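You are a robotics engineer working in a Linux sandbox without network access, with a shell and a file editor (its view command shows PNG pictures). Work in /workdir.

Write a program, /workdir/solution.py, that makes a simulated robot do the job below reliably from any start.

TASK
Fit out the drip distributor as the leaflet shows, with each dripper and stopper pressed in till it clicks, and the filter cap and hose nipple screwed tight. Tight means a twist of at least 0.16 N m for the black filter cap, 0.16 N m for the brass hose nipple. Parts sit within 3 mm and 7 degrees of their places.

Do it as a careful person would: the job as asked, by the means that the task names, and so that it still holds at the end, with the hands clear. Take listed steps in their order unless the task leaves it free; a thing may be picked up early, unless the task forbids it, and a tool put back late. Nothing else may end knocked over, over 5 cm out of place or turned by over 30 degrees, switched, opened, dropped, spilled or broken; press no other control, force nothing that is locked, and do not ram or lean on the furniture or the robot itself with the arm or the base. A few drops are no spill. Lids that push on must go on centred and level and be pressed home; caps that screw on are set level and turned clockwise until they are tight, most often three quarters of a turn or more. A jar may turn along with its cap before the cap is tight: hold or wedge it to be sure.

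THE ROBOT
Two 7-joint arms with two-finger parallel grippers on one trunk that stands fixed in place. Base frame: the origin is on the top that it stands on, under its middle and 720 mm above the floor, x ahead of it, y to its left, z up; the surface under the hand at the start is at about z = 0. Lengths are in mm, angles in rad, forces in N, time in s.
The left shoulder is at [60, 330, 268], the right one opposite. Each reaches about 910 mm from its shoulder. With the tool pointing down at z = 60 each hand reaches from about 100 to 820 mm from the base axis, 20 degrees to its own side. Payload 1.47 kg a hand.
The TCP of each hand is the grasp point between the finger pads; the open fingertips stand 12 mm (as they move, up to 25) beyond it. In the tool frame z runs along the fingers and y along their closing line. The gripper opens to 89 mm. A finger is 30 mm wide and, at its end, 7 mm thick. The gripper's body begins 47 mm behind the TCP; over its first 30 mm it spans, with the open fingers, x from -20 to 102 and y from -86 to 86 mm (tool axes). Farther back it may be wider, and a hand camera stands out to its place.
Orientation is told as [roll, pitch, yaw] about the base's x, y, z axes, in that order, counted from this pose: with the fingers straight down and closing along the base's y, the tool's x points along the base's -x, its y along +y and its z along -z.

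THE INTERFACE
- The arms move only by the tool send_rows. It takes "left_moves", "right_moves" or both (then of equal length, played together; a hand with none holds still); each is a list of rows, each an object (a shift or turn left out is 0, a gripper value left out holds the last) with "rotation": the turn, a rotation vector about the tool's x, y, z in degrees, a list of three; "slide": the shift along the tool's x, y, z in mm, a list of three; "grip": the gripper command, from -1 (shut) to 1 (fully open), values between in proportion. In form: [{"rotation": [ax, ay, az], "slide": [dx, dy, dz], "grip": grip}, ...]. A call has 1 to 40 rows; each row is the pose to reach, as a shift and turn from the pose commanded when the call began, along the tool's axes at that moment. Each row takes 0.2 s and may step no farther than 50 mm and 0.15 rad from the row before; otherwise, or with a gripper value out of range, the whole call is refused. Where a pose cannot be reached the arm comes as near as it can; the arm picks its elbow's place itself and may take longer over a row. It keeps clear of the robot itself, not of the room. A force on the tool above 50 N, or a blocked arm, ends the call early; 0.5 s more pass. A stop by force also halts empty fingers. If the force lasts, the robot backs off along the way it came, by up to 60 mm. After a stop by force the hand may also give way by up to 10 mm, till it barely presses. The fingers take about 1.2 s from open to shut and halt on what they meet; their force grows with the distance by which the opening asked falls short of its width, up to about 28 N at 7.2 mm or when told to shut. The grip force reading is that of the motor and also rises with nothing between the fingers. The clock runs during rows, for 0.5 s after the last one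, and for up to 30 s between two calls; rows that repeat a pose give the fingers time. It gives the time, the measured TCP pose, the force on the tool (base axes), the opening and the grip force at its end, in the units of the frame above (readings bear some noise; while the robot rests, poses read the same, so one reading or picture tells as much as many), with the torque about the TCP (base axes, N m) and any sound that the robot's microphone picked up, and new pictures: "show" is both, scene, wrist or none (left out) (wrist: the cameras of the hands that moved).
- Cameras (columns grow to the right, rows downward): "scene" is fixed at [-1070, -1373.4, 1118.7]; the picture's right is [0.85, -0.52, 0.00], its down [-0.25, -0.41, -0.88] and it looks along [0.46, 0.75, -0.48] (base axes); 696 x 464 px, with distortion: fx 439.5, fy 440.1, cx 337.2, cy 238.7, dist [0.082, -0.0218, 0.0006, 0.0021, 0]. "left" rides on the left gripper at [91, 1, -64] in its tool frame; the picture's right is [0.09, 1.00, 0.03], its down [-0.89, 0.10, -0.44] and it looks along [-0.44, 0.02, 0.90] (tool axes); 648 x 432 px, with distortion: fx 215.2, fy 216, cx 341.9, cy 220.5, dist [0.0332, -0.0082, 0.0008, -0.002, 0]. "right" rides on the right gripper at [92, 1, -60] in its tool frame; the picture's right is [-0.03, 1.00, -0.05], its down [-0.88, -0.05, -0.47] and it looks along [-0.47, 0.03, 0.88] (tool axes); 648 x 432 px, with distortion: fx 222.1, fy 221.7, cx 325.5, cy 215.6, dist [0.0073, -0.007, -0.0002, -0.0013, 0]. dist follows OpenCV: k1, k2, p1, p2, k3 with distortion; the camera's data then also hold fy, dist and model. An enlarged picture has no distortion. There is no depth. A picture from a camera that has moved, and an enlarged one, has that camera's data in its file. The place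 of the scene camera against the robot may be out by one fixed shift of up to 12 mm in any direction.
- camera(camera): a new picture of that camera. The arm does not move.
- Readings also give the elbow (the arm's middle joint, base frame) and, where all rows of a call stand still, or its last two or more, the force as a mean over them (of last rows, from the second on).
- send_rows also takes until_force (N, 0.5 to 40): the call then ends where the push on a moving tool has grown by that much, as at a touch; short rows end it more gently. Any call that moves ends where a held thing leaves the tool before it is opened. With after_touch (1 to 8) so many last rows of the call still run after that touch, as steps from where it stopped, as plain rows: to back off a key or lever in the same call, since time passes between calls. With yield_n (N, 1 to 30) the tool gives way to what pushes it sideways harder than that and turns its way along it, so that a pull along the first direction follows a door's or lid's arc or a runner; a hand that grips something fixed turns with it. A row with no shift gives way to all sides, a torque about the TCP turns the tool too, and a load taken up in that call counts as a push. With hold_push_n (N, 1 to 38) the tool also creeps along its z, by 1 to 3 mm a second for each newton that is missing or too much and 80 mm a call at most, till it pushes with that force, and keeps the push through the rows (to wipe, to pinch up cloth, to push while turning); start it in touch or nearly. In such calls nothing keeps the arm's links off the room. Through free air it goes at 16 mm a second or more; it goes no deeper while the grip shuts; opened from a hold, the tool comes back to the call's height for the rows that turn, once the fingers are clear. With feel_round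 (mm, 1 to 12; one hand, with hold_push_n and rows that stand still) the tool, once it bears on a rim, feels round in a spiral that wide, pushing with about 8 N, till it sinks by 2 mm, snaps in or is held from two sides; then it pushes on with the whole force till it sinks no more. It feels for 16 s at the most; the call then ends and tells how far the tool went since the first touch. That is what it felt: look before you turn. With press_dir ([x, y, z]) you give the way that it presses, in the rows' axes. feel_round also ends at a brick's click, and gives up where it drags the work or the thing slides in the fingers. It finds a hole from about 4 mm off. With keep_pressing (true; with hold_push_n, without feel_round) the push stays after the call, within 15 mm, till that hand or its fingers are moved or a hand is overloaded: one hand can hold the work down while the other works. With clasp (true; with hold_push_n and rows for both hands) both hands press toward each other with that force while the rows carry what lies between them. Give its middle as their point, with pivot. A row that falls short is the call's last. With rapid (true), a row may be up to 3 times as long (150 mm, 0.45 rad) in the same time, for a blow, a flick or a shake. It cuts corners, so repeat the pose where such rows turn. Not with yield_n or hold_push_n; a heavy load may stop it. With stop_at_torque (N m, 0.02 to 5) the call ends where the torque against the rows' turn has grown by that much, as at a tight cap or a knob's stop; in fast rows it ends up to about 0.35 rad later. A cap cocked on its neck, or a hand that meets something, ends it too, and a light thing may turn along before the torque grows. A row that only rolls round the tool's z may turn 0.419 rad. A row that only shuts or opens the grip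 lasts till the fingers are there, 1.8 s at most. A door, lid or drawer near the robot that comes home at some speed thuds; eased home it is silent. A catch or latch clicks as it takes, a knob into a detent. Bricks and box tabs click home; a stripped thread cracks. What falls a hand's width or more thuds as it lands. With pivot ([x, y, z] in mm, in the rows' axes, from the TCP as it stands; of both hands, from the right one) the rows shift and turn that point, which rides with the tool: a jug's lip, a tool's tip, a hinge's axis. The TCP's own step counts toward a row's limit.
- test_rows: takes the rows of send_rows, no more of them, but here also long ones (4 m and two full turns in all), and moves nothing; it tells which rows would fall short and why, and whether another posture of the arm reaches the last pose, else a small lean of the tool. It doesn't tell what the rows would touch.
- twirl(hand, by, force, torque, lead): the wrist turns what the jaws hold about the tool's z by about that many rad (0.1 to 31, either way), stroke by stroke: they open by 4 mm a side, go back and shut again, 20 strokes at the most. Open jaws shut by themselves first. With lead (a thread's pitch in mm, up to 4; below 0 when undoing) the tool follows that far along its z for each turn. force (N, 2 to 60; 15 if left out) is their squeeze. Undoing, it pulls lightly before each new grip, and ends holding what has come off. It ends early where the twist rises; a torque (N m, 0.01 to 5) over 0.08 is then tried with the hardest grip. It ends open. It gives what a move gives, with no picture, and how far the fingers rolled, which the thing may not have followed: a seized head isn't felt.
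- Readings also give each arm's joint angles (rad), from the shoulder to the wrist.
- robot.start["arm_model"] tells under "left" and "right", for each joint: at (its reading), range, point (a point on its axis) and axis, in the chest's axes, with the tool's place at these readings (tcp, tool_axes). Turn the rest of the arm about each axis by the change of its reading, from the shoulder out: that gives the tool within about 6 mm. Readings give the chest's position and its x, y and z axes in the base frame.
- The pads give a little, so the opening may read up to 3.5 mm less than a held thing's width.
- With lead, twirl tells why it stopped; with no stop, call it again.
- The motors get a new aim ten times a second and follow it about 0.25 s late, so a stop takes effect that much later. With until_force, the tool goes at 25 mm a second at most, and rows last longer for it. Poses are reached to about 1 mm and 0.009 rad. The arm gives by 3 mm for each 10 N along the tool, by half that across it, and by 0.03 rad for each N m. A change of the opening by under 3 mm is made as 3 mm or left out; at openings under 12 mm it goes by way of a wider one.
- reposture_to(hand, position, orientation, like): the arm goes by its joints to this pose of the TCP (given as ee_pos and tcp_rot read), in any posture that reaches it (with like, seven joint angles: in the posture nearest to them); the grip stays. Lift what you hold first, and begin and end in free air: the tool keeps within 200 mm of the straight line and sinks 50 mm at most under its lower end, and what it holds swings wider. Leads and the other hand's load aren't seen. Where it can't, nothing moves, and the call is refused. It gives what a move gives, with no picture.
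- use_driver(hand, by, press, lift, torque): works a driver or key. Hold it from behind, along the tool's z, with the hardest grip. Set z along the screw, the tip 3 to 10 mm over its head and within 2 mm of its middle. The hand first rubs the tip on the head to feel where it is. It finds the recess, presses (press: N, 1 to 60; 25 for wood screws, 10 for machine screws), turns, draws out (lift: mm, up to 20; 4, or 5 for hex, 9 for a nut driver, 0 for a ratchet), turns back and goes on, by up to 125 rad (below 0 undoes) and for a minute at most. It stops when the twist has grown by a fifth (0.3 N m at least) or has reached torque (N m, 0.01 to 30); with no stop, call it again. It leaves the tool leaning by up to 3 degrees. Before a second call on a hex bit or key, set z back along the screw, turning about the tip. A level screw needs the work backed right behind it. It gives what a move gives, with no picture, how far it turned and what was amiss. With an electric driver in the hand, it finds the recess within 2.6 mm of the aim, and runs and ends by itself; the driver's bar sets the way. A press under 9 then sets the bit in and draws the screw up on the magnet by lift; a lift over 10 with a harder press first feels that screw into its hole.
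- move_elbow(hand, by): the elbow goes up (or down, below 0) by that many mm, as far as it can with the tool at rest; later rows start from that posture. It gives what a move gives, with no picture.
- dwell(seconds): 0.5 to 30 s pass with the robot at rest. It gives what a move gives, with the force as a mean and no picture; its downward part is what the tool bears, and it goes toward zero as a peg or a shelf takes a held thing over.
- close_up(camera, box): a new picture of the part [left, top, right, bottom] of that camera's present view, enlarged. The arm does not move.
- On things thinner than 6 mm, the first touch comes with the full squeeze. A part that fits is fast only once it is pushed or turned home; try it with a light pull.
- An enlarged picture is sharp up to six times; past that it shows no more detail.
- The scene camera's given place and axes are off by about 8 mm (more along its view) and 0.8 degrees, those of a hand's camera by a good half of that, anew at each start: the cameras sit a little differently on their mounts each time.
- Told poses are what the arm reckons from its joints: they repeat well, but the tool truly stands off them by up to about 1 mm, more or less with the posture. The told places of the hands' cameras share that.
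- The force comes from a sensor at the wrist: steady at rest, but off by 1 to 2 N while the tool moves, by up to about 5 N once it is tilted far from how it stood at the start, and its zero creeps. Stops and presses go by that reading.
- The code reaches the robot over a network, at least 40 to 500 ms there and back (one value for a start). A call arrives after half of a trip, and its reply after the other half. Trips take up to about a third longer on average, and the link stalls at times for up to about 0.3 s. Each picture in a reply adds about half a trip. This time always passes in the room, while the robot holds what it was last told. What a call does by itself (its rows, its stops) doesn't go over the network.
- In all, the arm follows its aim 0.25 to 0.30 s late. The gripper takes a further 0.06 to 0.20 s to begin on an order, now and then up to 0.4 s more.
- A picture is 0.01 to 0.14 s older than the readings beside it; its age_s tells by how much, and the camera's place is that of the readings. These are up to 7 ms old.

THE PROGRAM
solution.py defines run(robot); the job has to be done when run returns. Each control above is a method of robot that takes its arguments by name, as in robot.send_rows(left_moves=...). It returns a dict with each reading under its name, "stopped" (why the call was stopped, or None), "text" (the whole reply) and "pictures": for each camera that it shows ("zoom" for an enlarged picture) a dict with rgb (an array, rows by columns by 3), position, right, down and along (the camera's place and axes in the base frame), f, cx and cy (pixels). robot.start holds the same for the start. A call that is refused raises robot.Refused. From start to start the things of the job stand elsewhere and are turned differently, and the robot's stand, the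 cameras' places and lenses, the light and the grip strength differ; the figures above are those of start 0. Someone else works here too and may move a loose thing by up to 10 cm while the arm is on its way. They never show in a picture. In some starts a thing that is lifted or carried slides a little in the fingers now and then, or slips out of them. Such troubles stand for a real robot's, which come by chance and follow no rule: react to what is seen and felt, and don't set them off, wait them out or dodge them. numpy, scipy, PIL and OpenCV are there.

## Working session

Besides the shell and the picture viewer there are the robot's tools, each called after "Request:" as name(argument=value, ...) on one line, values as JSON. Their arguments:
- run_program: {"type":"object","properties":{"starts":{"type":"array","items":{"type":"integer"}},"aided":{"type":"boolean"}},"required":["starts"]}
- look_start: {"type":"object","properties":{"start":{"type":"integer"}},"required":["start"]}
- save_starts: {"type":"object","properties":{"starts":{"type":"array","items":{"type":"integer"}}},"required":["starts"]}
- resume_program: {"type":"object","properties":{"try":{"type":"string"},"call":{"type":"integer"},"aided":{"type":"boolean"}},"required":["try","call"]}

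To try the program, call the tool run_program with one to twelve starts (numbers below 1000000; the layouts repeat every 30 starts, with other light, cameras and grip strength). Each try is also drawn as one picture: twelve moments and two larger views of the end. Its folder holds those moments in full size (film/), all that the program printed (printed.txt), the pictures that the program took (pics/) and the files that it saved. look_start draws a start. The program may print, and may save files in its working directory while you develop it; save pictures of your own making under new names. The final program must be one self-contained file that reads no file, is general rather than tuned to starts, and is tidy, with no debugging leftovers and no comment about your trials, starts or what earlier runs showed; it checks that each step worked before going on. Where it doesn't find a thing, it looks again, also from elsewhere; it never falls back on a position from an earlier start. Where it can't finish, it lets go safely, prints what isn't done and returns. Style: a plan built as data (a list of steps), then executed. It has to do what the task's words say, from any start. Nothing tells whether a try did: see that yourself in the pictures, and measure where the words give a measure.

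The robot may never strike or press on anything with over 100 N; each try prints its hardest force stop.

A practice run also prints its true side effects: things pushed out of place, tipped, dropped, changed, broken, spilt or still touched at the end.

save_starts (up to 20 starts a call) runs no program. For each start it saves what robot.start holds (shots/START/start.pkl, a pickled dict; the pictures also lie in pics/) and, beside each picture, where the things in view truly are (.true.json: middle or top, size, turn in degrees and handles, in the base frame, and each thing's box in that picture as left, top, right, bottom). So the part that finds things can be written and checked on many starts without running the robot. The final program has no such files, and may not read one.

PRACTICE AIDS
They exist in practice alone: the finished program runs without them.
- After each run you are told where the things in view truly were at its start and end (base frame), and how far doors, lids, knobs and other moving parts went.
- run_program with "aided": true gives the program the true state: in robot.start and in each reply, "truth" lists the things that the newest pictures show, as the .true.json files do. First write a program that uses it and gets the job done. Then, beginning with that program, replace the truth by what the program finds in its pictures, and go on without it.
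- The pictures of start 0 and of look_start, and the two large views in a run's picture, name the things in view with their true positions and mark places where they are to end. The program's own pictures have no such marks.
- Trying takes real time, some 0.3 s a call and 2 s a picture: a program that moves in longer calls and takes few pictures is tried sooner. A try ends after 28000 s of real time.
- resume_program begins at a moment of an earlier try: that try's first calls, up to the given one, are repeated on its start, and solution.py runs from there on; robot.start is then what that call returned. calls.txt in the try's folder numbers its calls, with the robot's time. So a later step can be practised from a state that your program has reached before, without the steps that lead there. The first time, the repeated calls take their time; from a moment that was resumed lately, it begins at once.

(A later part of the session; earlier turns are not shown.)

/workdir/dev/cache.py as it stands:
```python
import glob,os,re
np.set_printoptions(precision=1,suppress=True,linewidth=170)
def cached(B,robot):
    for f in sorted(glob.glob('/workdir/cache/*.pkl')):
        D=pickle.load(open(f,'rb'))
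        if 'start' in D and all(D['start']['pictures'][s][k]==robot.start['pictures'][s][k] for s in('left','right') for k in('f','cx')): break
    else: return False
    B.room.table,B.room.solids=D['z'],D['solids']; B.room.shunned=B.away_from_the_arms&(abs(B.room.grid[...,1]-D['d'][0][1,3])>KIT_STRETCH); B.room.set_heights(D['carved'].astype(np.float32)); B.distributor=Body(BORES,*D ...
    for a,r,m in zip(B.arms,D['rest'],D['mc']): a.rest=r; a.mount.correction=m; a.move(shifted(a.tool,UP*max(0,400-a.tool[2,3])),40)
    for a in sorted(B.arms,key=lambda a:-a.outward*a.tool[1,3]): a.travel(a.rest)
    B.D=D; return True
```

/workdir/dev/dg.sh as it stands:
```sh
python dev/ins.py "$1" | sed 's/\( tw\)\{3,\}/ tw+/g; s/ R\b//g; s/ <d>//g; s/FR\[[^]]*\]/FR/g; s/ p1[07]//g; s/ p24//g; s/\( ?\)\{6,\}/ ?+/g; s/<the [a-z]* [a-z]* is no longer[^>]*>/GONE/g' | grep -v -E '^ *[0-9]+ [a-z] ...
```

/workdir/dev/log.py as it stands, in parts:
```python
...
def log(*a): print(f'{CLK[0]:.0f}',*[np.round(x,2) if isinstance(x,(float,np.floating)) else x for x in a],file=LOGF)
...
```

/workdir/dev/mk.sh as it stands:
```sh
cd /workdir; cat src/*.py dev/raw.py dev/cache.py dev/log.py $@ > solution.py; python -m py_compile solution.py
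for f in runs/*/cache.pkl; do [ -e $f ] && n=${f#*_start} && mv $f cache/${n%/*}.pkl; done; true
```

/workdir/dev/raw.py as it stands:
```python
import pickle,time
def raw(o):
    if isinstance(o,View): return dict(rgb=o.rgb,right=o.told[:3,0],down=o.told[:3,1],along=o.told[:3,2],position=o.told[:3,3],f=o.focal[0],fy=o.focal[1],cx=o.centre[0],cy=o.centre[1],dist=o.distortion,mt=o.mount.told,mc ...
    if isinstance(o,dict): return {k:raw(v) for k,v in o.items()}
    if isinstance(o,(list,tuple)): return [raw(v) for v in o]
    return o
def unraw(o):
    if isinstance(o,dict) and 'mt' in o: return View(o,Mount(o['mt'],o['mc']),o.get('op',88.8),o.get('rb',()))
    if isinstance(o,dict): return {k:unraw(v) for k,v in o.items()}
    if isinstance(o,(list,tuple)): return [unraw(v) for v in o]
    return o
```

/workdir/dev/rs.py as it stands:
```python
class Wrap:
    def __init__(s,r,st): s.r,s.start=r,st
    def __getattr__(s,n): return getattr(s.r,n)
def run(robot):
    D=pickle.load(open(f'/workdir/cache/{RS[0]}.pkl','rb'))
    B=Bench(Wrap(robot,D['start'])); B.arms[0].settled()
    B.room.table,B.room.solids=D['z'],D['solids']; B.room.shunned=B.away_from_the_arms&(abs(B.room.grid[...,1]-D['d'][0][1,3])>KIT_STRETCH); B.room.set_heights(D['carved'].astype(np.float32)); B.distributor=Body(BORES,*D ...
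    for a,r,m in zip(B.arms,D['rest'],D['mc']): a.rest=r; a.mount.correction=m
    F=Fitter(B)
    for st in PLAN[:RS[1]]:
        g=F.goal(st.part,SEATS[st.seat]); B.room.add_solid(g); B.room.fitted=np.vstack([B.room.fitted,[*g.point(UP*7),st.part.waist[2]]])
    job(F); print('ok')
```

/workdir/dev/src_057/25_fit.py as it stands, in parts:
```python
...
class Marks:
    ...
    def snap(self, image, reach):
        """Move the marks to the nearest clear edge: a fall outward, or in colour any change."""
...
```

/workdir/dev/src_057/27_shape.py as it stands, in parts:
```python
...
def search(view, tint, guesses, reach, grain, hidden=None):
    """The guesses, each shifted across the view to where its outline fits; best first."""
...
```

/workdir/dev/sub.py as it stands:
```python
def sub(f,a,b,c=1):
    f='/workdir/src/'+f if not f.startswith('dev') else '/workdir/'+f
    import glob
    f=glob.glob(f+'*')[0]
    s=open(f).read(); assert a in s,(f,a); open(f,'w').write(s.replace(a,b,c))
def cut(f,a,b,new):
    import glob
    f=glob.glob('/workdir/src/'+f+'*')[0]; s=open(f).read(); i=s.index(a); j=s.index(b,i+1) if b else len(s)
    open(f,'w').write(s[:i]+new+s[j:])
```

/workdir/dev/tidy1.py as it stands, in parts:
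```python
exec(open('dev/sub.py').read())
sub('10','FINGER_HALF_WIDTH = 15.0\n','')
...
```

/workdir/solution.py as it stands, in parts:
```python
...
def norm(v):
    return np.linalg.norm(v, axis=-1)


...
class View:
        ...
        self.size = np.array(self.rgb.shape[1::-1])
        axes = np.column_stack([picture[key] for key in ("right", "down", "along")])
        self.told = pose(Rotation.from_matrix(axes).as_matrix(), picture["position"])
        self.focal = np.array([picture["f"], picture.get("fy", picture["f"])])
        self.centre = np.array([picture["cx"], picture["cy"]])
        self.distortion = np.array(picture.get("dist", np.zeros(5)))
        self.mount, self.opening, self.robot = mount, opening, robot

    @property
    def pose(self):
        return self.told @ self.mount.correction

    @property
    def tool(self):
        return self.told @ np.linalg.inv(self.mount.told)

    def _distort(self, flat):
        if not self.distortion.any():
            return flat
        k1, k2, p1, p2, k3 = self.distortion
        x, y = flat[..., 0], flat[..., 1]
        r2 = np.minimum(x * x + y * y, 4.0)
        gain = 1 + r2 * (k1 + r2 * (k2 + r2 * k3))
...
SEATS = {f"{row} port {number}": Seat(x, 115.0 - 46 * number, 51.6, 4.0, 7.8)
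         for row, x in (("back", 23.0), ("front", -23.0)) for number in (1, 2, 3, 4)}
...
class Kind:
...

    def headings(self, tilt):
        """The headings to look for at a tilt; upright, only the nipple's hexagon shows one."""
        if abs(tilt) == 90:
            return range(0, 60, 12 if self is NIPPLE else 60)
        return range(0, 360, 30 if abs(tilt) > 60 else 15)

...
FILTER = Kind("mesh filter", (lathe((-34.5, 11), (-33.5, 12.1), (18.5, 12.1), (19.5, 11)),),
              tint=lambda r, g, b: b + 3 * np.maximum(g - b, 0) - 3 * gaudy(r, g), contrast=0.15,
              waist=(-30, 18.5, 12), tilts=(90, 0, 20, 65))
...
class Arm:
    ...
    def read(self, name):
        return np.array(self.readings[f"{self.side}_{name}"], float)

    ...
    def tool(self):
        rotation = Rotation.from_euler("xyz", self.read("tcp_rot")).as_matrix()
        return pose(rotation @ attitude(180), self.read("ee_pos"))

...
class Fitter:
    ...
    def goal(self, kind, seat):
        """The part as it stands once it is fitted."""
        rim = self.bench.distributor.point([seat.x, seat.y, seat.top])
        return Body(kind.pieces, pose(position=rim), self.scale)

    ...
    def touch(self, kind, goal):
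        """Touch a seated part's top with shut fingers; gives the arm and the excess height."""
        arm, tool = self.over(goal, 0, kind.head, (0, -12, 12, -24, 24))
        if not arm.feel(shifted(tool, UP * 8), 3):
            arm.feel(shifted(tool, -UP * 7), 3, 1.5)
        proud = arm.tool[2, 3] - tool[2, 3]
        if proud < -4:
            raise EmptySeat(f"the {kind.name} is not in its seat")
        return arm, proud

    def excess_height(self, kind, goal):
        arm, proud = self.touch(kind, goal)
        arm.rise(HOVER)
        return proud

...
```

Request:
run_program(starts=[264,266,279,218,240,241,242,244,246,247])

```text
start 264: the program ran to its end; ended at 1904 s after 1169 calls; force stops 0; side effects: none; picture: runs/060_start264/film.png
truly, at the start (base frame, mm): mesh filter middle [340.0, 567.0, 16.0], turned 157.0 degrees; green dripper middle [289.0, 96.0, 0.0], turned -1.0 degrees; white stopper middle [119.0, 178.0, -2.0], turned -23.0 degrees; red dripper middle [35.0, 199.0, 0.0], turned -77.0 degrees; blue dripper middle [351.0, 34.0, 0.0], turned 7.0 degrees; white stopper middle [343.0, 171.0, -2.0], turned -78.0 degrees; red dripper middle [219.0, 83.0, 0.0], turned -164.0 degrees; blue dripper middle [384.0, 243.0, 0.0], turned 84.0 degrees; brass hose nipple middle [303.0, 512.0, 2.0], turned -73.0 degrees; pump piston leaflet middle [512.0, -46.0, 133.0], turned -84.0 degrees; drip distributor leaflet middle [544.0, 492.0, 133.0], turned -70.0 degrees; red valve disc middle [312.0, -35.0, -5.0], turned -70.0 degrees; black piston nut middle [273.0, -123.0, -2.0], turned -89.0 degrees; new leather middle [348.0, -159.0, -4.0], turned -72.0 degrees; brass spreader middle [147.0, 58.0, 0.0], turned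 -78.0 degrees
truly, at the end (base frame, mm): red dripper middle [233.0, 287.0, 45.0], turned -88.0 degrees; green dripper middle [223.0, 373.0, 45.0], turned -97.0 degrees; white stopper middle [228.0, 330.0, 41.0], turned 28.0 degrees; red dripper middle [219.0, 416.0, 45.0], turned -72.0 degrees; blue dripper middle [190.0, 283.0, 45.0], turned 33.0 degrees; white stopper middle [180.0, 369.0, 41.0], turned 93.0 degrees; red dripper middle [185.0, 326.0, 45.0], turned -3.0 degrees; blue dripper middle [176.0, 412.0, 45.0], turned 41.0 degrees; black filter cap middle [205.0, 474.0, 55.0], turned -92.0 degrees; brass hose nipple middle [159.0, 500.0, 46.0], turned -30.0 degrees
The drip distributor is fitted out.

start 266: the program ran to its end; ended at 1652 s after 989 calls; force stops 0; side effects: none; picture: runs/060_start266/film.png
truly, at the start (base frame, mm): mesh filter middle [211.0, -126.0, 23.0], turned -21.0 degrees; red dripper middle [328.0, -678.0, 5.0], turned 150.0 degrees; green dripper middle [500.0, -520.0, 5.0], turned -18.0 degrees; white stopper middle [323.0, -635.0, 3.0], turned 7.0 degrees; red dripper middle [149.0, -529.0, 5.0], turned -57.0 degrees; blue dripper middle [287.0, -659.0, 5.0], turned -90.0 degrees; white stopper middle [408.0, -643.0, 3.0], turned 86.0 degrees; red dripper middle [247.0, -641.0, 5.0], turned -22.0 degrees; blue dripper middle [136.0, -695.0, 7.0], turned 89.0 degrees; black filter cap middle [417.0, -181.0, 15.0], turned -151.0 degrees; brass hose nipple middle [363.0, -278.0, 7.0], turned -161.0 degrees; steel hoop middle [411.0, 66.0, 2.0], turned -79.0 degrees; drip distributor leaflet middle [572.0, -216.0, 124.0], turned -88.0 degrees; brass spreader middle [226.0, -739.0, 4.0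], turned -48.0 degrees; red valve disc middle [337.0, -774.0, -1.0], turned -139.0 degrees; red yoke middle [305.0, 214.0, 3.0], turned 7.0 degrees
truly, at the end (base frame, mm): mesh filter middle [280.0, -248.0, 53.0], turned 11.0 degrees; red dripper middle [253.0, -415.0, 57.0], turned -48.0 degrees; green dripper middle [298.0, -362.0, 57.0], turned 71.0 degrees; white stopper middle [249.0, -366.0, 52.0], turned 11.0 degrees; red dripper middle [294.0, -313.0, 57.0], turned -94.0 degrees; blue dripper middle [257.0, -463.0, 57.0], turned -57.0 degrees; white stopper middle [301.0, -411.0, 52.0], turned 0.0 degrees; red dripper middle [305.0, -459.0, 57.0], turned 86.0 degrees; blue dripper middle [245.0, -317.0, 57.0], turned -28.0 degrees; black filter cap middle [280.0, -247.0, 68.0], turned -59.0 degrees; brass hose nipple middle [228.0, -216.0, 57.0], turned 35.0 degrees
The drip distributor is fitted out.

start 279: the program ran to its end; ended at 1975 s after 1010 calls; force stops 0; side effects: none; picture: runs/060_start279/film.png
truly, at the start (base frame, mm): mesh filter middle [177.0, 66.0, 21.0], turned -47.0 degrees; red dripper middle [-21.0, -481.0, 5.0], turned 89.0 degrees; green dripper middle [338.0, -587.0, 5.0], turned -132.0 degrees; white stopper middle [242.0, -608.0, 3.0], turned -14.0 degrees; red dripper middle [215.0, -518.0, 17.0], turned -138.0 degrees; blue dripper middle [87.0, -484.0, 5.0], turned -120.0 degrees; white stopper middle [345.0, -521.0, 3.0], turned -135.0 degrees; red dripper middle [74.0, -431.0, 5.0], turned -91.0 degrees; blue dripper middle [56.0, -564.0, 5.0], turned 103.0 degrees; black filter cap middle [328.0, -113.0, 13.0], turned 18.0 degrees; brass hose nipple middle [308.0, -205.0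, 7.0], turned 149.0 degrees; brass spreader middle [113.0, -643.0, 5.0], turned -106.0 degrees; steel hoop middle [391.0, 95.0, 3.0], turned -143.0 degrees; black piston nut middle [240.0, -737.0, 3.0], turned -126.0 degrees; drip distributor leaflet middle [592.0, -254.0, 126.0], turned -78.0 degrees; split leather middle [165.0, -908.0, 1.0], turned -38.0 degrees
truly, at the end (base frame, mm): red dripper middle [246.0, -371.0, 50.0], turned 28.0 degrees; green dripper middle [248.0, -284.0, 50.0], turned 27.0 degrees; white stopper middle [247.0, -328.0, 46.0], turned 37.0 degrees; red dripper middle [250.0, -241.0, 50.0], turned -83.0 degrees; blue dripper middle [206.0, -240.0, 50.0], turned 97.0 degrees; white stopper middle [205.0, -283.0, 46.0], turned -13.0 degrees; red dripper middle [204.0, -327.0, 50.0], turned 11.0 degrees; blue dripper middle [203.0, -370.0, 50.0], turned -12.0 degrees; black filter cap middle [244.0, -181.0, 60.0], turned -155.0 degrees; brass hose nipple middle [201.0, -149.0, 50.0], turned -22.0 degrees; berry press pan middle [259.0, 398.0, 90.0], turned -92.0 degrees
The drip distributor is fitted out.

start 218: the program ran to its end; ended at 1607 s after 1098 calls; force stops 0; side effects: none; picture: runs/060_start218/film.png
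truly, at the start (base frame, mm): mesh filter middle [185.0, -97.0, 17.0], turned -85.0 degrees; red dripper middle [111.0, -554.0, 1.0], turned -78.0 degrees; green dripper middle [91.0, -489.0, 1.0], turned -5.0 degrees; white stopper middle [267.0, -615.0, -1.0], turned 93.0 degrees; red dripper middle [317.0, -570.0, 1.0], turned 166.0 degrees; blue dripper middle [377.0, -431.0, 1.0], turned -140.0 degrees; white stopper middle [367.0, -600.0, -1.0], turned 74.0 degrees; red dripper middle [243.0, -434.0, 0.0], turned 46.0 degrees; blue dripper middle [373.0, -557.0, 1.0], turned -1.0 degrees; brass hose nipple middle [331.0, -152.0, 3.0], turned 80.0 degrees; brass spreader middle [161.0, -644.0, 1.0], turned -80.0 degrees; black piston nut middle [287.0, -806.0, -1.0], turned -141.0 degrees; red valve disc middle [303.0, -694.0, -4.0], turned -107.0 degrees; drip distributor leaflet middle [589.0, -118.0, 125.0], turned -90.0 degrees; split leather middle [282.0, -934.0, -3.0], turned -53.0 degrees; new leather middle [361.0, -820.0, -3.0], turned -37.0 degrees
truly, at the end (base frame, mm): mesh filter middle [238.0, -176.0, 44.0], turned -56.0 degrees; red dripper middle [249.0, -237.0, 48.0], turned 35.0 degrees; green dripper middle [252.0, -281.0, 48.0], turned -15.0 degrees; white stopper middle [255.0, -326.0, 44.0], turned 13.0 degrees; red dripper middle [258.0, -371.0, 48.0], turned 77.0 degrees; blue dripper middle [205.0, -240.0, 48.0], turned -50.0 degrees; white stopper middle [208.0, -284.0, 44.0], turned 11.0 degrees; red dripper middle [211.0, -329.0, 48.0], turned 70.0 degrees; blue dripper middle [214.0, -374.0, 48.0], turned -48.0 degrees; black filter cap middle [237.0, -176.0, 58.0], turned 151.0 degrees; brass hose nipple middle [191.0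, -147.0, 48.0], turned -163.0 degrees; berry press leaflet middle [537.0, 423.0, 125.0], turned -86.0 degrees; berry press pan middle [198.0, 400.0, 86.0], turned -86.0 degrees
The drip distributor is fitted out.

start 240: the program ran to its end; ended at 1459 s after 1003 calls; force stops 0; side effects: none; picture: runs/060_start240/film.png
truly, at the start (base frame, mm): red dripper middle [232.0, -726.0, 10.0], turned 132.0 degrees; green dripper middle [390.0, -518.0, 10.0], turned -103.0 degrees; white stopper middle [118.0, -653.0, 8.0], turned -164.0 degrees; red dripper middle [62.0, -598.0, 10.0], turned 45.0 degrees; blue dripper middle [406.0, -671.0, 10.0], turned -113.0 degrees; white stopper middle [463.0, -687.0, 8.0], turned -175.0 degrees; red dripper middle [192.0, -650.0, 12.0], turned -96.0 degrees; blue dripper middle [259.0, -545.0, 12.0], turned 175.0 degrees; black filter cap middle [164.0, -419.0, 20.0], turned 86.0 degrees; brass hose nipple middle [183.0, -299.0, 12.0], turned -159.0 degrees; steel hoop middle [417.0, 14.0, 8.0], turned -38.0 degrees; pressing plate middle [245.0, -13.0, 48.0], turned -111.0 degrees; red yoke middle [303.0, 139.0, 8.0], turned 4.0 degrees; brass spreader middle [327.0, -708.0, 10.0], turned -65.0 degrees; berry press leaflet middle [573.0, 332.0, 127.0], turned -83.0 degrees; drip distributor leaflet middle [524.0, -376.0, 127.0], turned -82.0 degrees
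truly, at the end (base frame, mm): red dripper middle [336.0, -480.0, 60.0], turned -124.0 degrees; green dripper middle [325.0, -386.0, 60.0], turned -173.0 degrees; white stopper middle [330.0, -433.0, 56.0], turned 129.0 degrees; red dripper middle [283.0, -439.0, 60.0], turned -120.0 degrees; blue dripper middle [289.0, -486.0, 60.0], turned -71.0 degrees; white stopper middle [278.0, -392.0, 56.0], turned -11.0 degrees; red dripper middle [319.0, -339.0, 60.0], turned -72.0 degrees; blue dripper middle [272.0, -345.0, 60.0], turned -50.0 degrees; black filter cap middle [304.0, -276.0, 71.0], turned -176.0 degrees; brass hose nipple middle [253.0, -247.0, 60.0], turned 88.0 degrees
The drip distributor is fitted out.

start 241: the program ran to its end; ended at 1625 s after 1083 calls; force stops 1, the hardest at 59 N; side effects: none; picture: runs/060_start241/film.png
truly, at the start (base frame, mm): mesh filter middle [382.0, 399.0, 20.0], turned -13.0 degrees; red dripper middle [337.0, 148.0, 3.0], turned -39.0 degrees; green dripper middle [431.0, 221.0, 3.0], turned 143.0 degrees; white stopper middle [491.0, 269.0, 1.0], turned 131.0 degrees; red dripper middle [130.0, 172.0, 5.0], turned -56.0 degrees; blue dripper middle [143.0, 264.0, 5.0], turned 103.0 degrees; white stopper middle [193.0, 272.0, 1.0], turned 174.0 degrees; red dripper middle [402.0, 107.0, 3.0], turned -89.0 degrees; blue dripper middle [435.0, 275.0, 3.0], turned -96.0 degrees; black filter cap middle [240.0, 804.0, 12.0], turned 22.0 degrees; brass hose nipple middle [418.0, 562.0, 5.0], turned 112.0 degrees; pump piston leaflet middle [527.0, -41.0, 129.0], turned -97.0 degrees; red valve disc middle [361.0, 32.0, -2.0], turned -150.0 degrees; drip distributor leaflet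 middle [685.0, 425.0, 129.0], turned -99.0 degrees; black piston nut middle [328.0, -109.0, 0.0], turned -138.0 degrees; new leather middle [329.0, -222.0, -1.0], turned -153.0 degrees
truly, at the end (base frame, mm): red dripper middle [330.0, 336.0, 53.0], turned -110.0 degrees; green dripper middle [340.0, 429.0, 53.0], turned -19.0 degrees; white stopper middle [294.0, 434.0, 48.0], turned -101.0 degrees; red dripper middle [346.0, 476.0, 53.0], turned -33.0 degrees; blue dripper middle [283.0, 341.0, 53.0], turned -4.0 degrees; white stopper middle [335.0, 382.0, 48.0], turned -27.0 degrees; red dripper middle [288.0, 388.0, 53.0], turned -79.0 degrees; blue dripper middle [299.0, 481.0, 53.0], turned -28.0 degrees; black filter cap middle [345.0, 540.0, 64.0], turned 145.0 degrees; brass hose nipple middle [302.0, 579.0, 53.0], turned -164.0 degrees; wire guard middle [464.0, -378.0, 44.0], turned 173.0 degrees
The drip distributor is fitted out.

start 242: the program ran to its end; ended at 1421 s after 983 calls; force stops 0; side effects: none; picture: runs/060_start242/film.png
truly, at the start (base frame, mm): mesh filter middle [448.0, 392.0, 24.0], turned -163.0 degrees; red dripper middle [504.0, 170.0, 7.0], turned 26.0 degrees; green dripper middle [57.0, 198.0, 7.0], turned -27.0 degrees; white stopper middle [327.0, 205.0, 5.0], turned -58.0 degrees; red dripper middle [61.0, 125.0, 7.0], turned 171.0 degrees; blue dripper middle [377.0, 165.0, 7.0], turned -162.0 degrees; white stopper middle [429.0, 203.0, 5.0], turned 127.0 degrees; red dripper middle [381.0, 212.0, 7.0], turned 41.0 degrees; blue dripper middle [190.0, 214.0, 7.0], turned 103.0 degrees; black filter cap middle [136.0, 587.0, 16.0], turned -69.0 degrees; brass hose nipple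 middle [400.0, 455.0, 9.0], turned -15.0 degrees; pump piston leaflet middle [519.0, -93.0, 130.0], turned -92.0 degrees; red valve disc middle [355.0, 30.0, 2.0], turned -57.0 degrees; black piston nut middle [374.0, -124.0, 5.0], turned -133.0 degrees; drip distributor leaflet middle [624.0, 508.0, 130.0], turned -86.0 degrees; brass spreader middle [174.0, 10.0, 8.0], turned -130.0 degrees
truly, at the end (base frame, mm): red dripper middle [288.0, 268.0, 55.0], turned -46.0 degrees; green dripper middle [291.0, 359.0, 55.0], turned -73.0 degrees; white stopper middle [245.0, 361.0, 51.0], turned -67.0 degrees; red dripper middle [292.0, 405.0, 55.0], turned -59.0 degrees; blue dripper middle [246.0, 406.0, 55.0], turned -124.0 degrees; white stopper middle [289.0, 314.0, 51.0], turned -16.0 degrees; red dripper middle [244.0, 315.0, 55.0], turned 60.0 degrees; blue dripper middle [243.0, 270.0, 55.0], turned -60.0 degrees; black filter cap middle [286.0, 467.0, 66.0], turned -26.0 degrees; brass hose nipple middle [241.0, 501.0, 55.0], turned -39.0 degrees; wire guard middle [486.0, -434.0, 48.0], turned 178.0 degrees; short wall middle [487.0, -406.0, 48.0], turned 178.0 degrees
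The drip distributor is fitted out.

start 244: the program ran to its end; ended at 1648 s after 999 calls; force stops 0; side effects: none; picture: runs/060_start244/film.png
truly, at the start (base frame, mm): mesh filter middle [453.0, 586.0, 18.0], turned 29.0 degrees; red dripper middle [169.0, 31.0, 2.0], turned -144.0 degrees; green dripper middle [391.0, 113.0, 2.0], turned -96.0 degrees; white stopper middle [395.0, 178.0, 0.0], turned -114.0 degrees; blue dripper middle [265.0, 14.0, 2.0], turned -134.0 degrees; white stopper middle [314.0, 51.0, 0.0], turned 24.0 degrees; red dripper middle [120.0, 142.0, 1.0], turned 65.0 degrees; blue dripper middle [10.0, 190.0, 2.0], turned -104.0 degrees; black filter cap middle [403.0, 450.0, 10.0], turned 56.0 degrees; brass hose nipple middle [359.0, 373.0, 4.0], turned -10.0 degrees; pump piston leaflet middle [495.0, -132.0, 119.0], turned -92.0 degrees; red valve disc middle [324.0, -18.0, -3.0], turned -79.0 degrees; drip distributor leaflet middle [599.0, 310.0, 119.0], turned -86.0 degrees; black piston nut middle [337.0, -167.0, -1.0], turned -68.0 degrees; brass spreader middle [155.0, -37.0, 2.0], turned -48.0 degrees; steel hoop middle [418.0, 691.0, -1.0], turned -131.0 degrees
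truly, at the end (base frame, mm): red dripper middle [266.0, 233.0, 49.0], turned -57.0 degrees; green dripper middle [269.0, 323.0, 49.0], turned 16.0 degrees; white stopper middle [268.0, 278.0, 45.0], turned 14.0 degrees; red dripper middle [271.0, 367.0, 49.0], turned -4.0 degrees; blue dripper middle [226.0, 369.0, 49.0], turned -59.0 degrees; white stopper middle [224.0, 324.0, 45.0], turned -27.0 degrees; red dripper middle [223.0, 279.0, 49.0], turned -55.0 degrees; blue dripper middle [221.0, 234.0, 49.0], turned 12.0 degrees; black filter cap middle [265.0, 429.0, 59.0], turned 161.0 degrees; brass hose nipple middle [221.0, 463.0, 49.0], turned 25.0 degrees; wire guard middle [460.0, -473.0, 43.0], turned 178.0 degrees; short wall middle [461.0, -445.0, 43.0], turned 178.0 degrees
The drip distributor is fitted out.

start 246: the program ran to its end; ended at 1914 s after 1119 calls; force stops 0; side effects: none; picture: runs/060_start246/film.png
truly, at the start (base frame, mm): mesh filter middle [244.0, -32.0, 24.0], turned 173.0 degrees; red dripper middle [196.0, -437.0, 9.0], turned 168.0 degrees; green dripper middle [159.0, -589.0, 8.0], turned -136.0 degrees; white stopper middle [134.0, -540.0, 6.0], turned -104.0 degrees; red dripper middle [376.0, -614.0, 7.0], turned 87.0 degrees; blue dripper middle [112.0, -450.0, 7.0], turned -78.0 degrees; white stopper middle [368.0, -554.0, 6.0], turned -67.0 degrees; red dripper middle [168.0, -423.0, 7.0], turned -102.0 degrees; blue dripper middle [367.0, -486.0, 7.0], turned 126.0 degrees; black filter cap middle [401.0, -117.0, 16.0], turned -1.0 degrees; drip distributor leaflet middle [588.0, -88.0, 125.0], turned -79.0 degrees; red valve disc middle [289.0, -697.0, 3.0], turned -39.0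 degrees; brass spreader middle [274.0, -616.0, 8.0], turned -72.0 degrees; steel hoop middle [344.0, 118.0, 7.0], turned -101.0 degrees; split leather middle [227.0, -966.0, 4.0], turned -130.0 degrees; new leather middle [320.0, -886.0, 4.0], turned -90.0 degrees
truly, at the end (base frame, mm): red dripper middle [267.0, -363.0, 54.0], turned -124.0 degrees; green dripper middle [261.0, -275.0, 54.0], turned -4.0 degrees; white stopper middle [264.0, -319.0, 50.0], turned -3.0 degrees; red dripper middle [258.0, -231.0, 54.0], turned -11.0 degrees; blue dripper middle [223.0, -365.0, 54.0], turned -75.0 degrees; white stopper middle [217.0, -278.0, 50.0], turned -12.0 degrees; red dripper middle [220.0, -322.0, 54.0], turned 27.0 degrees; blue dripper middle [214.0, -234.0, 54.0], turned -24.0 degrees; black filter cap middle [247.0, -172.0, 64.0], turned -164.0 degrees; brass hose nipple middle [201.0, -143.0, 54.0], turned 97.0 degrees; berry press leaflet middle [549.0, 427.0, 125.0], turned -86.0 degrees; berry press pan middle [210.0, 406.0, 88.0], turned -86.0 degrees
The drip distributor is fitted out.

start 247: the program ran to its end; ended at 683 s after 481 calls; force stops 0; side effects: none; picture: runs/060_start247/film.png
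truly, at the start (base frame, mm): mesh filter middle [249.0, 170.0, 25.0], turned -21.0 degrees; red dripper middle [380.0, -94.0, 8.0], turned 45.0 degrees; green dripper middle [303.0, -254.0, 9.0], turned 126.0 degrees; white stopper middle [234.0, -75.0, 7.0], turned -15.0 degrees; blue dripper middle [314.0, -175.0, 9.0], turned -20.0 degrees; white stopper middle [215.0, -207.0, 7.0], turned 150.0 degrees; red dripper middle [10.0, -183.0, 9.0], turned 76.0 degrees; blue dripper middle [334.0, -92.0, 9.0], turned -80.0 degrees; black filter cap middle [28.0, 197.0, 17.0], turned 35.0 degrees; brass hose nipple middle [302.0, 273.0, 11.0], turned -60.0 degrees; pump piston leaflet middle [458.0, -355.0, 129.0], turned -86.0 degrees; red valve disc middle [266.0, -331.0, 4.0], turned -58.0 degrees; drip distributor leaflet middle [548.0, 181.0, 129.0], turned -90.0 degrees; black piston nut middle [228.0, -391.0, 6.0], turned -100.0 degrees; brass spreader middle [155.0, -228.0, 9.0], turned -119.0 degrees; new leather middle [296.0, -550.0, 5.0], turned -129.0 degrees
truly, at the end (base frame, mm): mesh filter middle [172.0, 181.0, 52.0], turned -10.0 degrees; green dripper middle [303.0, -254.0, 9.0], turned 126.0 degrees; red dripper middle [10.0, -183.0, 9.0], turned 76.0 degrees; black filter cap middle [28.0, 197.0, 17.0], turned 35.0 degrees; brass hose nipple middle [125.0, 209.0, 56.0], turned -31.0 degrees
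Stopped: the mesh filter does not go down in its well. Not done: mesh filter at the well, filter cap at the well, red dripper at the back port 1, red dripper at the front port 3, red dripper at the back port 4, blue dripper at the front port 1, blue dripper at the front port 4, green dripper at the back port 2, white stopper at the front port 2, white stopper at the back port 3.
```

```bash
cd /workdir && cat > dev/dg2.sh <<'E'
sh dev/dg.sh "$1" ${2:-420} | grep -v -E '^ *[0-9]+ (END|[a-z]+ [a-z]+ (\? )*(\|[lr] [rs]-?[0-9]+ (skew-?[0-9]+ )?(laid )?(\? )*)*\|[lr] d-?[0-9]+ (t[0-9.]+ )?(FR )?(snap( FR)?|(tw\+ )?H[-0-9.]+( p15)?( p22)?( p28)?( snap p[0-9]+)?)$)'
E
sh dev/dg2.sh '060*'
```

```text
060_start218
 399 filter cap |r d50 B |r d-30 B |r r45 B |r d-45 t14.4 FR tw+ H0.96
 1048 blue dripper |r d-45 STOP <the right hand was stopped: stopped in r> |r r90 laid |r d-45 t4.9 H2.54 p15 p22 snap p28
 1265 white stopper |r r90 laid |l d-30 STOP <the left arm was stopped: stopped (left > ? |r r90 skew72 laid |r d-30 STOP <the right hand was stopped: stopped in r> |r d-30 t13. FR H2.58 p15 p22 p28 snap p33
060_start240
 113 hose nipple |r d-37 B |r r105 B |r r-105 B |r r110 skew72 laid |l d57 t9.1 tw+ H-0.29
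 1082 green dripper |r r-90 skew-72 STOP <the right arm was stopped: stopped (righ> ? |r d30 STOP <the right hand was stopped: stopped in r> ? |r d-37 t13.6 FR snap
060_start241
 683 red dripper |r r90 skew55 laid |l d65 GONE ? |l r-90 laid |r d65 t13.3 FR snap
 1326 white stopper |l r-90 laid |r d-37 t6.8 STOP H1.87 p15 p22 snap p28
 1461 white stopper |r r-110 skew-72 <the right hand fell short> laid |l r-90 laid |l d-37 t9.3 snap
060_start242
 1005 blue dripper <the right hand fell short> |r d-37 t5.3 snap
060_start244
 116 hose nipple |l d-45 t12.9 FR <the left hand has no room to roll> H9.44 tw+ H0.54
 777 red dripper |r d-45 t16.3 FR B H3.21 p15 p22 snap p28
 954 blue dripper |l r-90 laid |r r90 laid |l d57 t12.3 FR B B H2.68 p15 p22 snap p28
 1182 blue dripper |l r-90 STOP <the fingers met something on their way t> |l r-130 skew72 laid |r d-30 t5. snap
060_start246
 774 red dripper |r r150 skew35 laid ? |r d-30 STOP <the right arm was stopped: stopped (righ> ? |r r-90 laid |l d-30 t13.4 FR snap
 1422 blue dripper |r d-30 B |r d-45 B |r r135 laid |r d-45 t10.6 FR snap
060_start247
 500 mesh filter |r d-15 t29.9 H2.89 H2.79 H2.89 H2.79
060_start264
 462 filter cap |l d-37 t14.7 FR <the left hand fell short> tw+ H-0.07
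 791 red dripper <the right hand fell short> |r r90 laid |l d65 t5.1 snap
 931 red dripper |l r-90 skew-88 laid |r d-30 t13.1 FR B H1.94 p15 p22 p28 snap p33 <the right hand fell short> <the right hand fell short>
 1093 blue dripper <the right hand fell short> |r r-90 laid |r r90 laid |l d-30 t5.9 snap
060_start266
 501 filter cap |l d-15 <the left hand fell short> t11. tw+ H0.16
 718 red dripper |r r-120 GONE ? |r r-120 laid |r d-37 t5.8 snap
060_start279
 152 hose nipple ? |l r-75 GONE ? |l d50 t14.3 FR tw+ H0.04
 788 red dripper |r d-37 t13.3 FR <the red dripper did not go into its seat> t12.6 FR snap
```

```bash
cd /workdir && grep -E "surveyed|STEP|height|over|wriggled|seat|touch" runs/060_start247/log.txt | cut -c1-100 | head -32; grep -h surveyed runs/0{4,5}*_start{37,67,97}/log.txt | sort -u | head; python - <<'E'
import glob,re,collections,numpy as np
R=collections.defaultdict(list)
for f in glob.glob('runs/04[1-9]*/log.txt')+glob.glob('runs/0[56]*/log.txt'):
    cur=None; H=collections.defaultdict(list)
    for l in open(f):
        m=re.search(r'STEP (\w+ \w+)',l)
        if m: cur=m[1]
        m=re.search(r'height (\S+)',l)
        if m and cur in('hose nipple','mesh filter','filter cap'): H[cur].append(float(m[1]))
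    for k,v in H.items():
        R[k].append(v[-1])
        if len(v)>1: print(f[5:17],k,v)
for k,v in R.items(): print(k,len(v),np.round(np.percentile(v,[0,5,25,50,75,90,95,100]),1))
E
```

```text
122 surveyed [166.7  51.1  -1.7] 0.97 -1.65
122 STEP hose nipple at the inlet
159   hover [-1.3 -1.8  0.1] [0. 0. 0.] m0.94 s0.59 #2
180   touch 3 [0.5 0.7 3.7]
225   hover [-0.4 -1.2  0. ] [0.  0.  0.3] m0.94 s0.48 #5
241   seat [-0.8 -0.4  0.9] #8
248   touch 4 [-0.4  0.3 12.1]
277   over left 0 0
494   over left 60 0
499   touch 3 [ 0.5 -0.3  7.3]
499   height 0.34
500 STEP mesh filter at the well
538   hover [-2.7 -0.6  0.1] [ 0. -0. -0.] m0.94 s1.21 #10
549   seat [-0.6 -0.7  1. ] #13
556   touch 4 [-0.1  0.4 29.9]
565   wriggled [173.5 179.8  89.5] [-4.2 -0.6  7.2]
575   over right 0 -12
579   touch 3 [-0.4 -0.2  9.9]
579   height 2.89
585   over right 0 0
592   wriggled [172.2 180.5  90.1] [-3.  -5.2 10.6]
600   over right 0 -12
604   touch 3 [-0.3  0.1  9.8]
604   height 2.79
610   over right 0 0
617   wriggled [172.4 180.1  90. ] [-0.9 -1.8  8.1]
626   over right 0 -12
630   touch 3 [ 0.3 -0.3  9.9]
630   height 2.89
636   over right 0 0
643   wriggled [172.3 180.4  90.1] [-1.4 -5.3 11.1]
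652   over right 0 -12
13 surveyed [166.8  50.9  -1.1] 0.97 -1.2
137 surveyed [166.6  51.3  -1. ] 0.97 -1.11
169 surveyed [166.7  51.7  -2.3] 0.97 -1.44
043_start56/ hose nipple [5.68, -0.82]
041_start45/ hose nipple [7.28, 6.58, 0.18]
043_start53/ hose nipple [4.51, 0.41]
042_start75/ hose nipple [5.87, 5.17, -1.53]
054_start238 filter cap [-0.98, -0.78]
053_start226 filter cap [-1.47, -1.27]
060_start244 hose nipple [9.44, 0.54]
060_start247 mesh filter [2.89, 2.79, 2.89, 2.79]
053_start222 filter cap [-1.35, -0.95]
hose nipple 67 [-1.8 -1.2 -0.5 -0.   0.4  0.6  0.8  1.2]
mesh filter 66 [-1.  -0.7 -0.1  0.4  0.9  1.3  1.6  2.8]
filter cap 62 [-1.9 -1.3 -0.8 -0.2  0.2  0.6  0.7  1. ]grep: runs/05*_start37/log.txt: No such file or directory
grep: runs/05*_start67/log.txt: No such file or directory
grep: runs/05*_start97/log.txt: No such file or directory
```

```bash
cd /workdir && python - <<'E'
exec(open('dev/sub.py').read())
sub('40','''    def headings(self, tilt):''','''    @property
    def crown(self):
        """The radius of the flat top."""
        vertices = np.vstack(self.pieces)
        return float(norm(vertices[vertices[:, 2].argmax(), :2]))

    def headings(self, tilt):''')
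sub('90','''        proud = arm.tool[2, 3] - tool[2, 3]
        if proud < -4:''','''        early = min(15, kind.crown * self.scale) * abs(tool[2, 0])  # leaning tips meet the edge
        proud = arm.tool[2, 3] - tool[2, 3] - early
        if proud < -4:''')
E
cat src/*.py > solution.py; awk 'length>100' solution.py; python -c "
import solution as s; print([k.crown for k in (s.RED,s.WHITE,s.NIPPLE,s.FILTER,s.CAP)])"; rm -rf dev/src_061; cp -r src dev/src_061; grep -B6 -A1 "passed its" runs/060_start241/log.txt | cut -c1-130; cat > /tmp/j.py <<'E'
RS=(247,1)
def job(F):
    g=F.goal(FILTER,SEATS['well']); ov=F.over
    for lean in (-12,12,-24,24,0):
        F.over=lambda goal,w,t,l: ov(goal,w,t,(lean,))
        with suppress(NoWay): print(lean,round(F.excess_height(FILTER,g),2))
E
sh dev/mk.sh dev/rs.py /tmp/j.py; awk '$2>=564 && $2<=576' runs/060_start247/calls.txt | tr '\n' ';'
```

```text
[1.9, 7.000000000000001, 6.700000000000001, 11.0, 19.800000000000004]
1414   seat [-1.8 -0.   0.3] #81
1422   touch 4 [0.7 0.3 6.8]
1424   push 10 {} [293.  414.4  69.1] [-1.3 -5.4  9.9] {}
1426   push 17 {} [293.  414.5  68.8] [-2.9 -9.5 17.2] {}
1428   push 24 {} [292.9 415.   67.5] [-2.4 -7.6 23.5] {}
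1431   push 24 {} [292.9 414.9  67.3] [-1.8 -4.3 24.7] {}
1433   STOP send_rows stopped in row 1 (right hand): the force on the tool passed its limit at 59 N (the readings are from after t
1435   check [-2.1  0.4 -2.6] [ 0.1 -0.5 -0.1] m0.70 s0.99 #82
386 565.0 s send_rows;387 566.0 s dwell;388 567.7 s send_rows;389 569.5 s send_rows;390 570.3 s send_rows;391 571.4 s reposture_to;392 572.8 s send_rows;393 572.8 s test_rows;394 572.9 s test_rows;395 574.0 s reposture_to;396 574.9 s send_rows;
```

Request:
resume_program(try="060_start247", call=390)

```text
start 247: the program ran to its end; ended at 640 s after 49 calls; force stops 0; side effects: none; picture: runs/061_start247/film.png
truly, at the start (base frame, mm): mesh filter middle [249.0, 170.0, 25.0], turned -21.0 degrees; red dripper middle [380.0, -94.0, 8.0], turned 45.0 degrees; green dripper middle [303.0, -254.0, 9.0], turned 126.0 degrees; white stopper middle [234.0, -75.0, 7.0], turned -15.0 degrees; blue dripper middle [314.0, -175.0, 9.0], turned -20.0 degrees; white stopper middle [215.0, -207.0, 7.0], turned 150.0 degrees; red dripper middle [10.0, -183.0, 9.0], turned 76.0 degrees; blue dripper middle [334.0, -92.0, 9.0], turned -80.0 degrees; black filter cap middle [28.0, 197.0, 17.0], turned 35.0 degrees; brass hose nipple middle [302.0, 273.0, 11.0], turned -60.0 degrees; pump piston leaflet middle [458.0, -355.0, 129.0], turned -86.0 degrees; red valve disc middle [266.0, -331.0, 4.0], turned -58.0 degrees; drip distributor leaflet middle [548.0, 181.0, 129.0], turned -90.0 degrees; black piston nut middle [228.0, -391.0, 6.0], turned -100.0 degrees; brass spreader middle [155.0, -228.0, 9.0], turned -119.0 degrees; new leather middle [296.0, -550.0, 5.0], turned -129.0 degrees
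truly, at the end (base frame, mm): mesh filter middle [173.0, 180.0, 53.0], turned -5.0 degrees; red dripper middle [380.0, -94.0, 8.0], turned 45.0 degrees; green dripper middle [303.0, -254.0, 9.0], turned 126.0 degrees; white stopper middle [234.0, -75.0, 7.0], turned -15.0 degrees; blue dripper middle [314.0, -175.0, 9.0], turned -20.0 degrees; white stopper middle [215.0, -207.0, 7.0], turned 150.0 degrees; red dripper middle [10.0, -183.0, 9.0], turned 76.0 degrees; blue dripper middle [334.0, -92.0, 9.0], turned -80.0 degrees; black filter cap middle [28.0, 197.0, 17.0], turned 35.0 degrees; brass hose nipple middle [125.0, 209.0, 64.0], turned -135.0 degrees; steel hoop middle [266.0, 468.0, 7.0], turned -110.0 degrees; pressing plate middle [112.0, 492.0, 44.0], turned -86.0 degrees; drip distributor leaflet middle [548.0, 181.0, 129.0], turned -90.0 degrees; red yoke middle [198.0, 580.0, 7.0], turned -4.0 degrees; brass spreader middle [155.0, -228.0, 9.0], turned -119.0 degrees
-12 0.46
12 0.66
-24 0.6
24 1.1
0 1.06
ok
```

```bash
cd /workdir && cat src/*.py > solution.py && python -c "import solution" && md5sum solution.py
```

```text
7e287b96609c6046f8007c34fc457a1d  solution.py
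```

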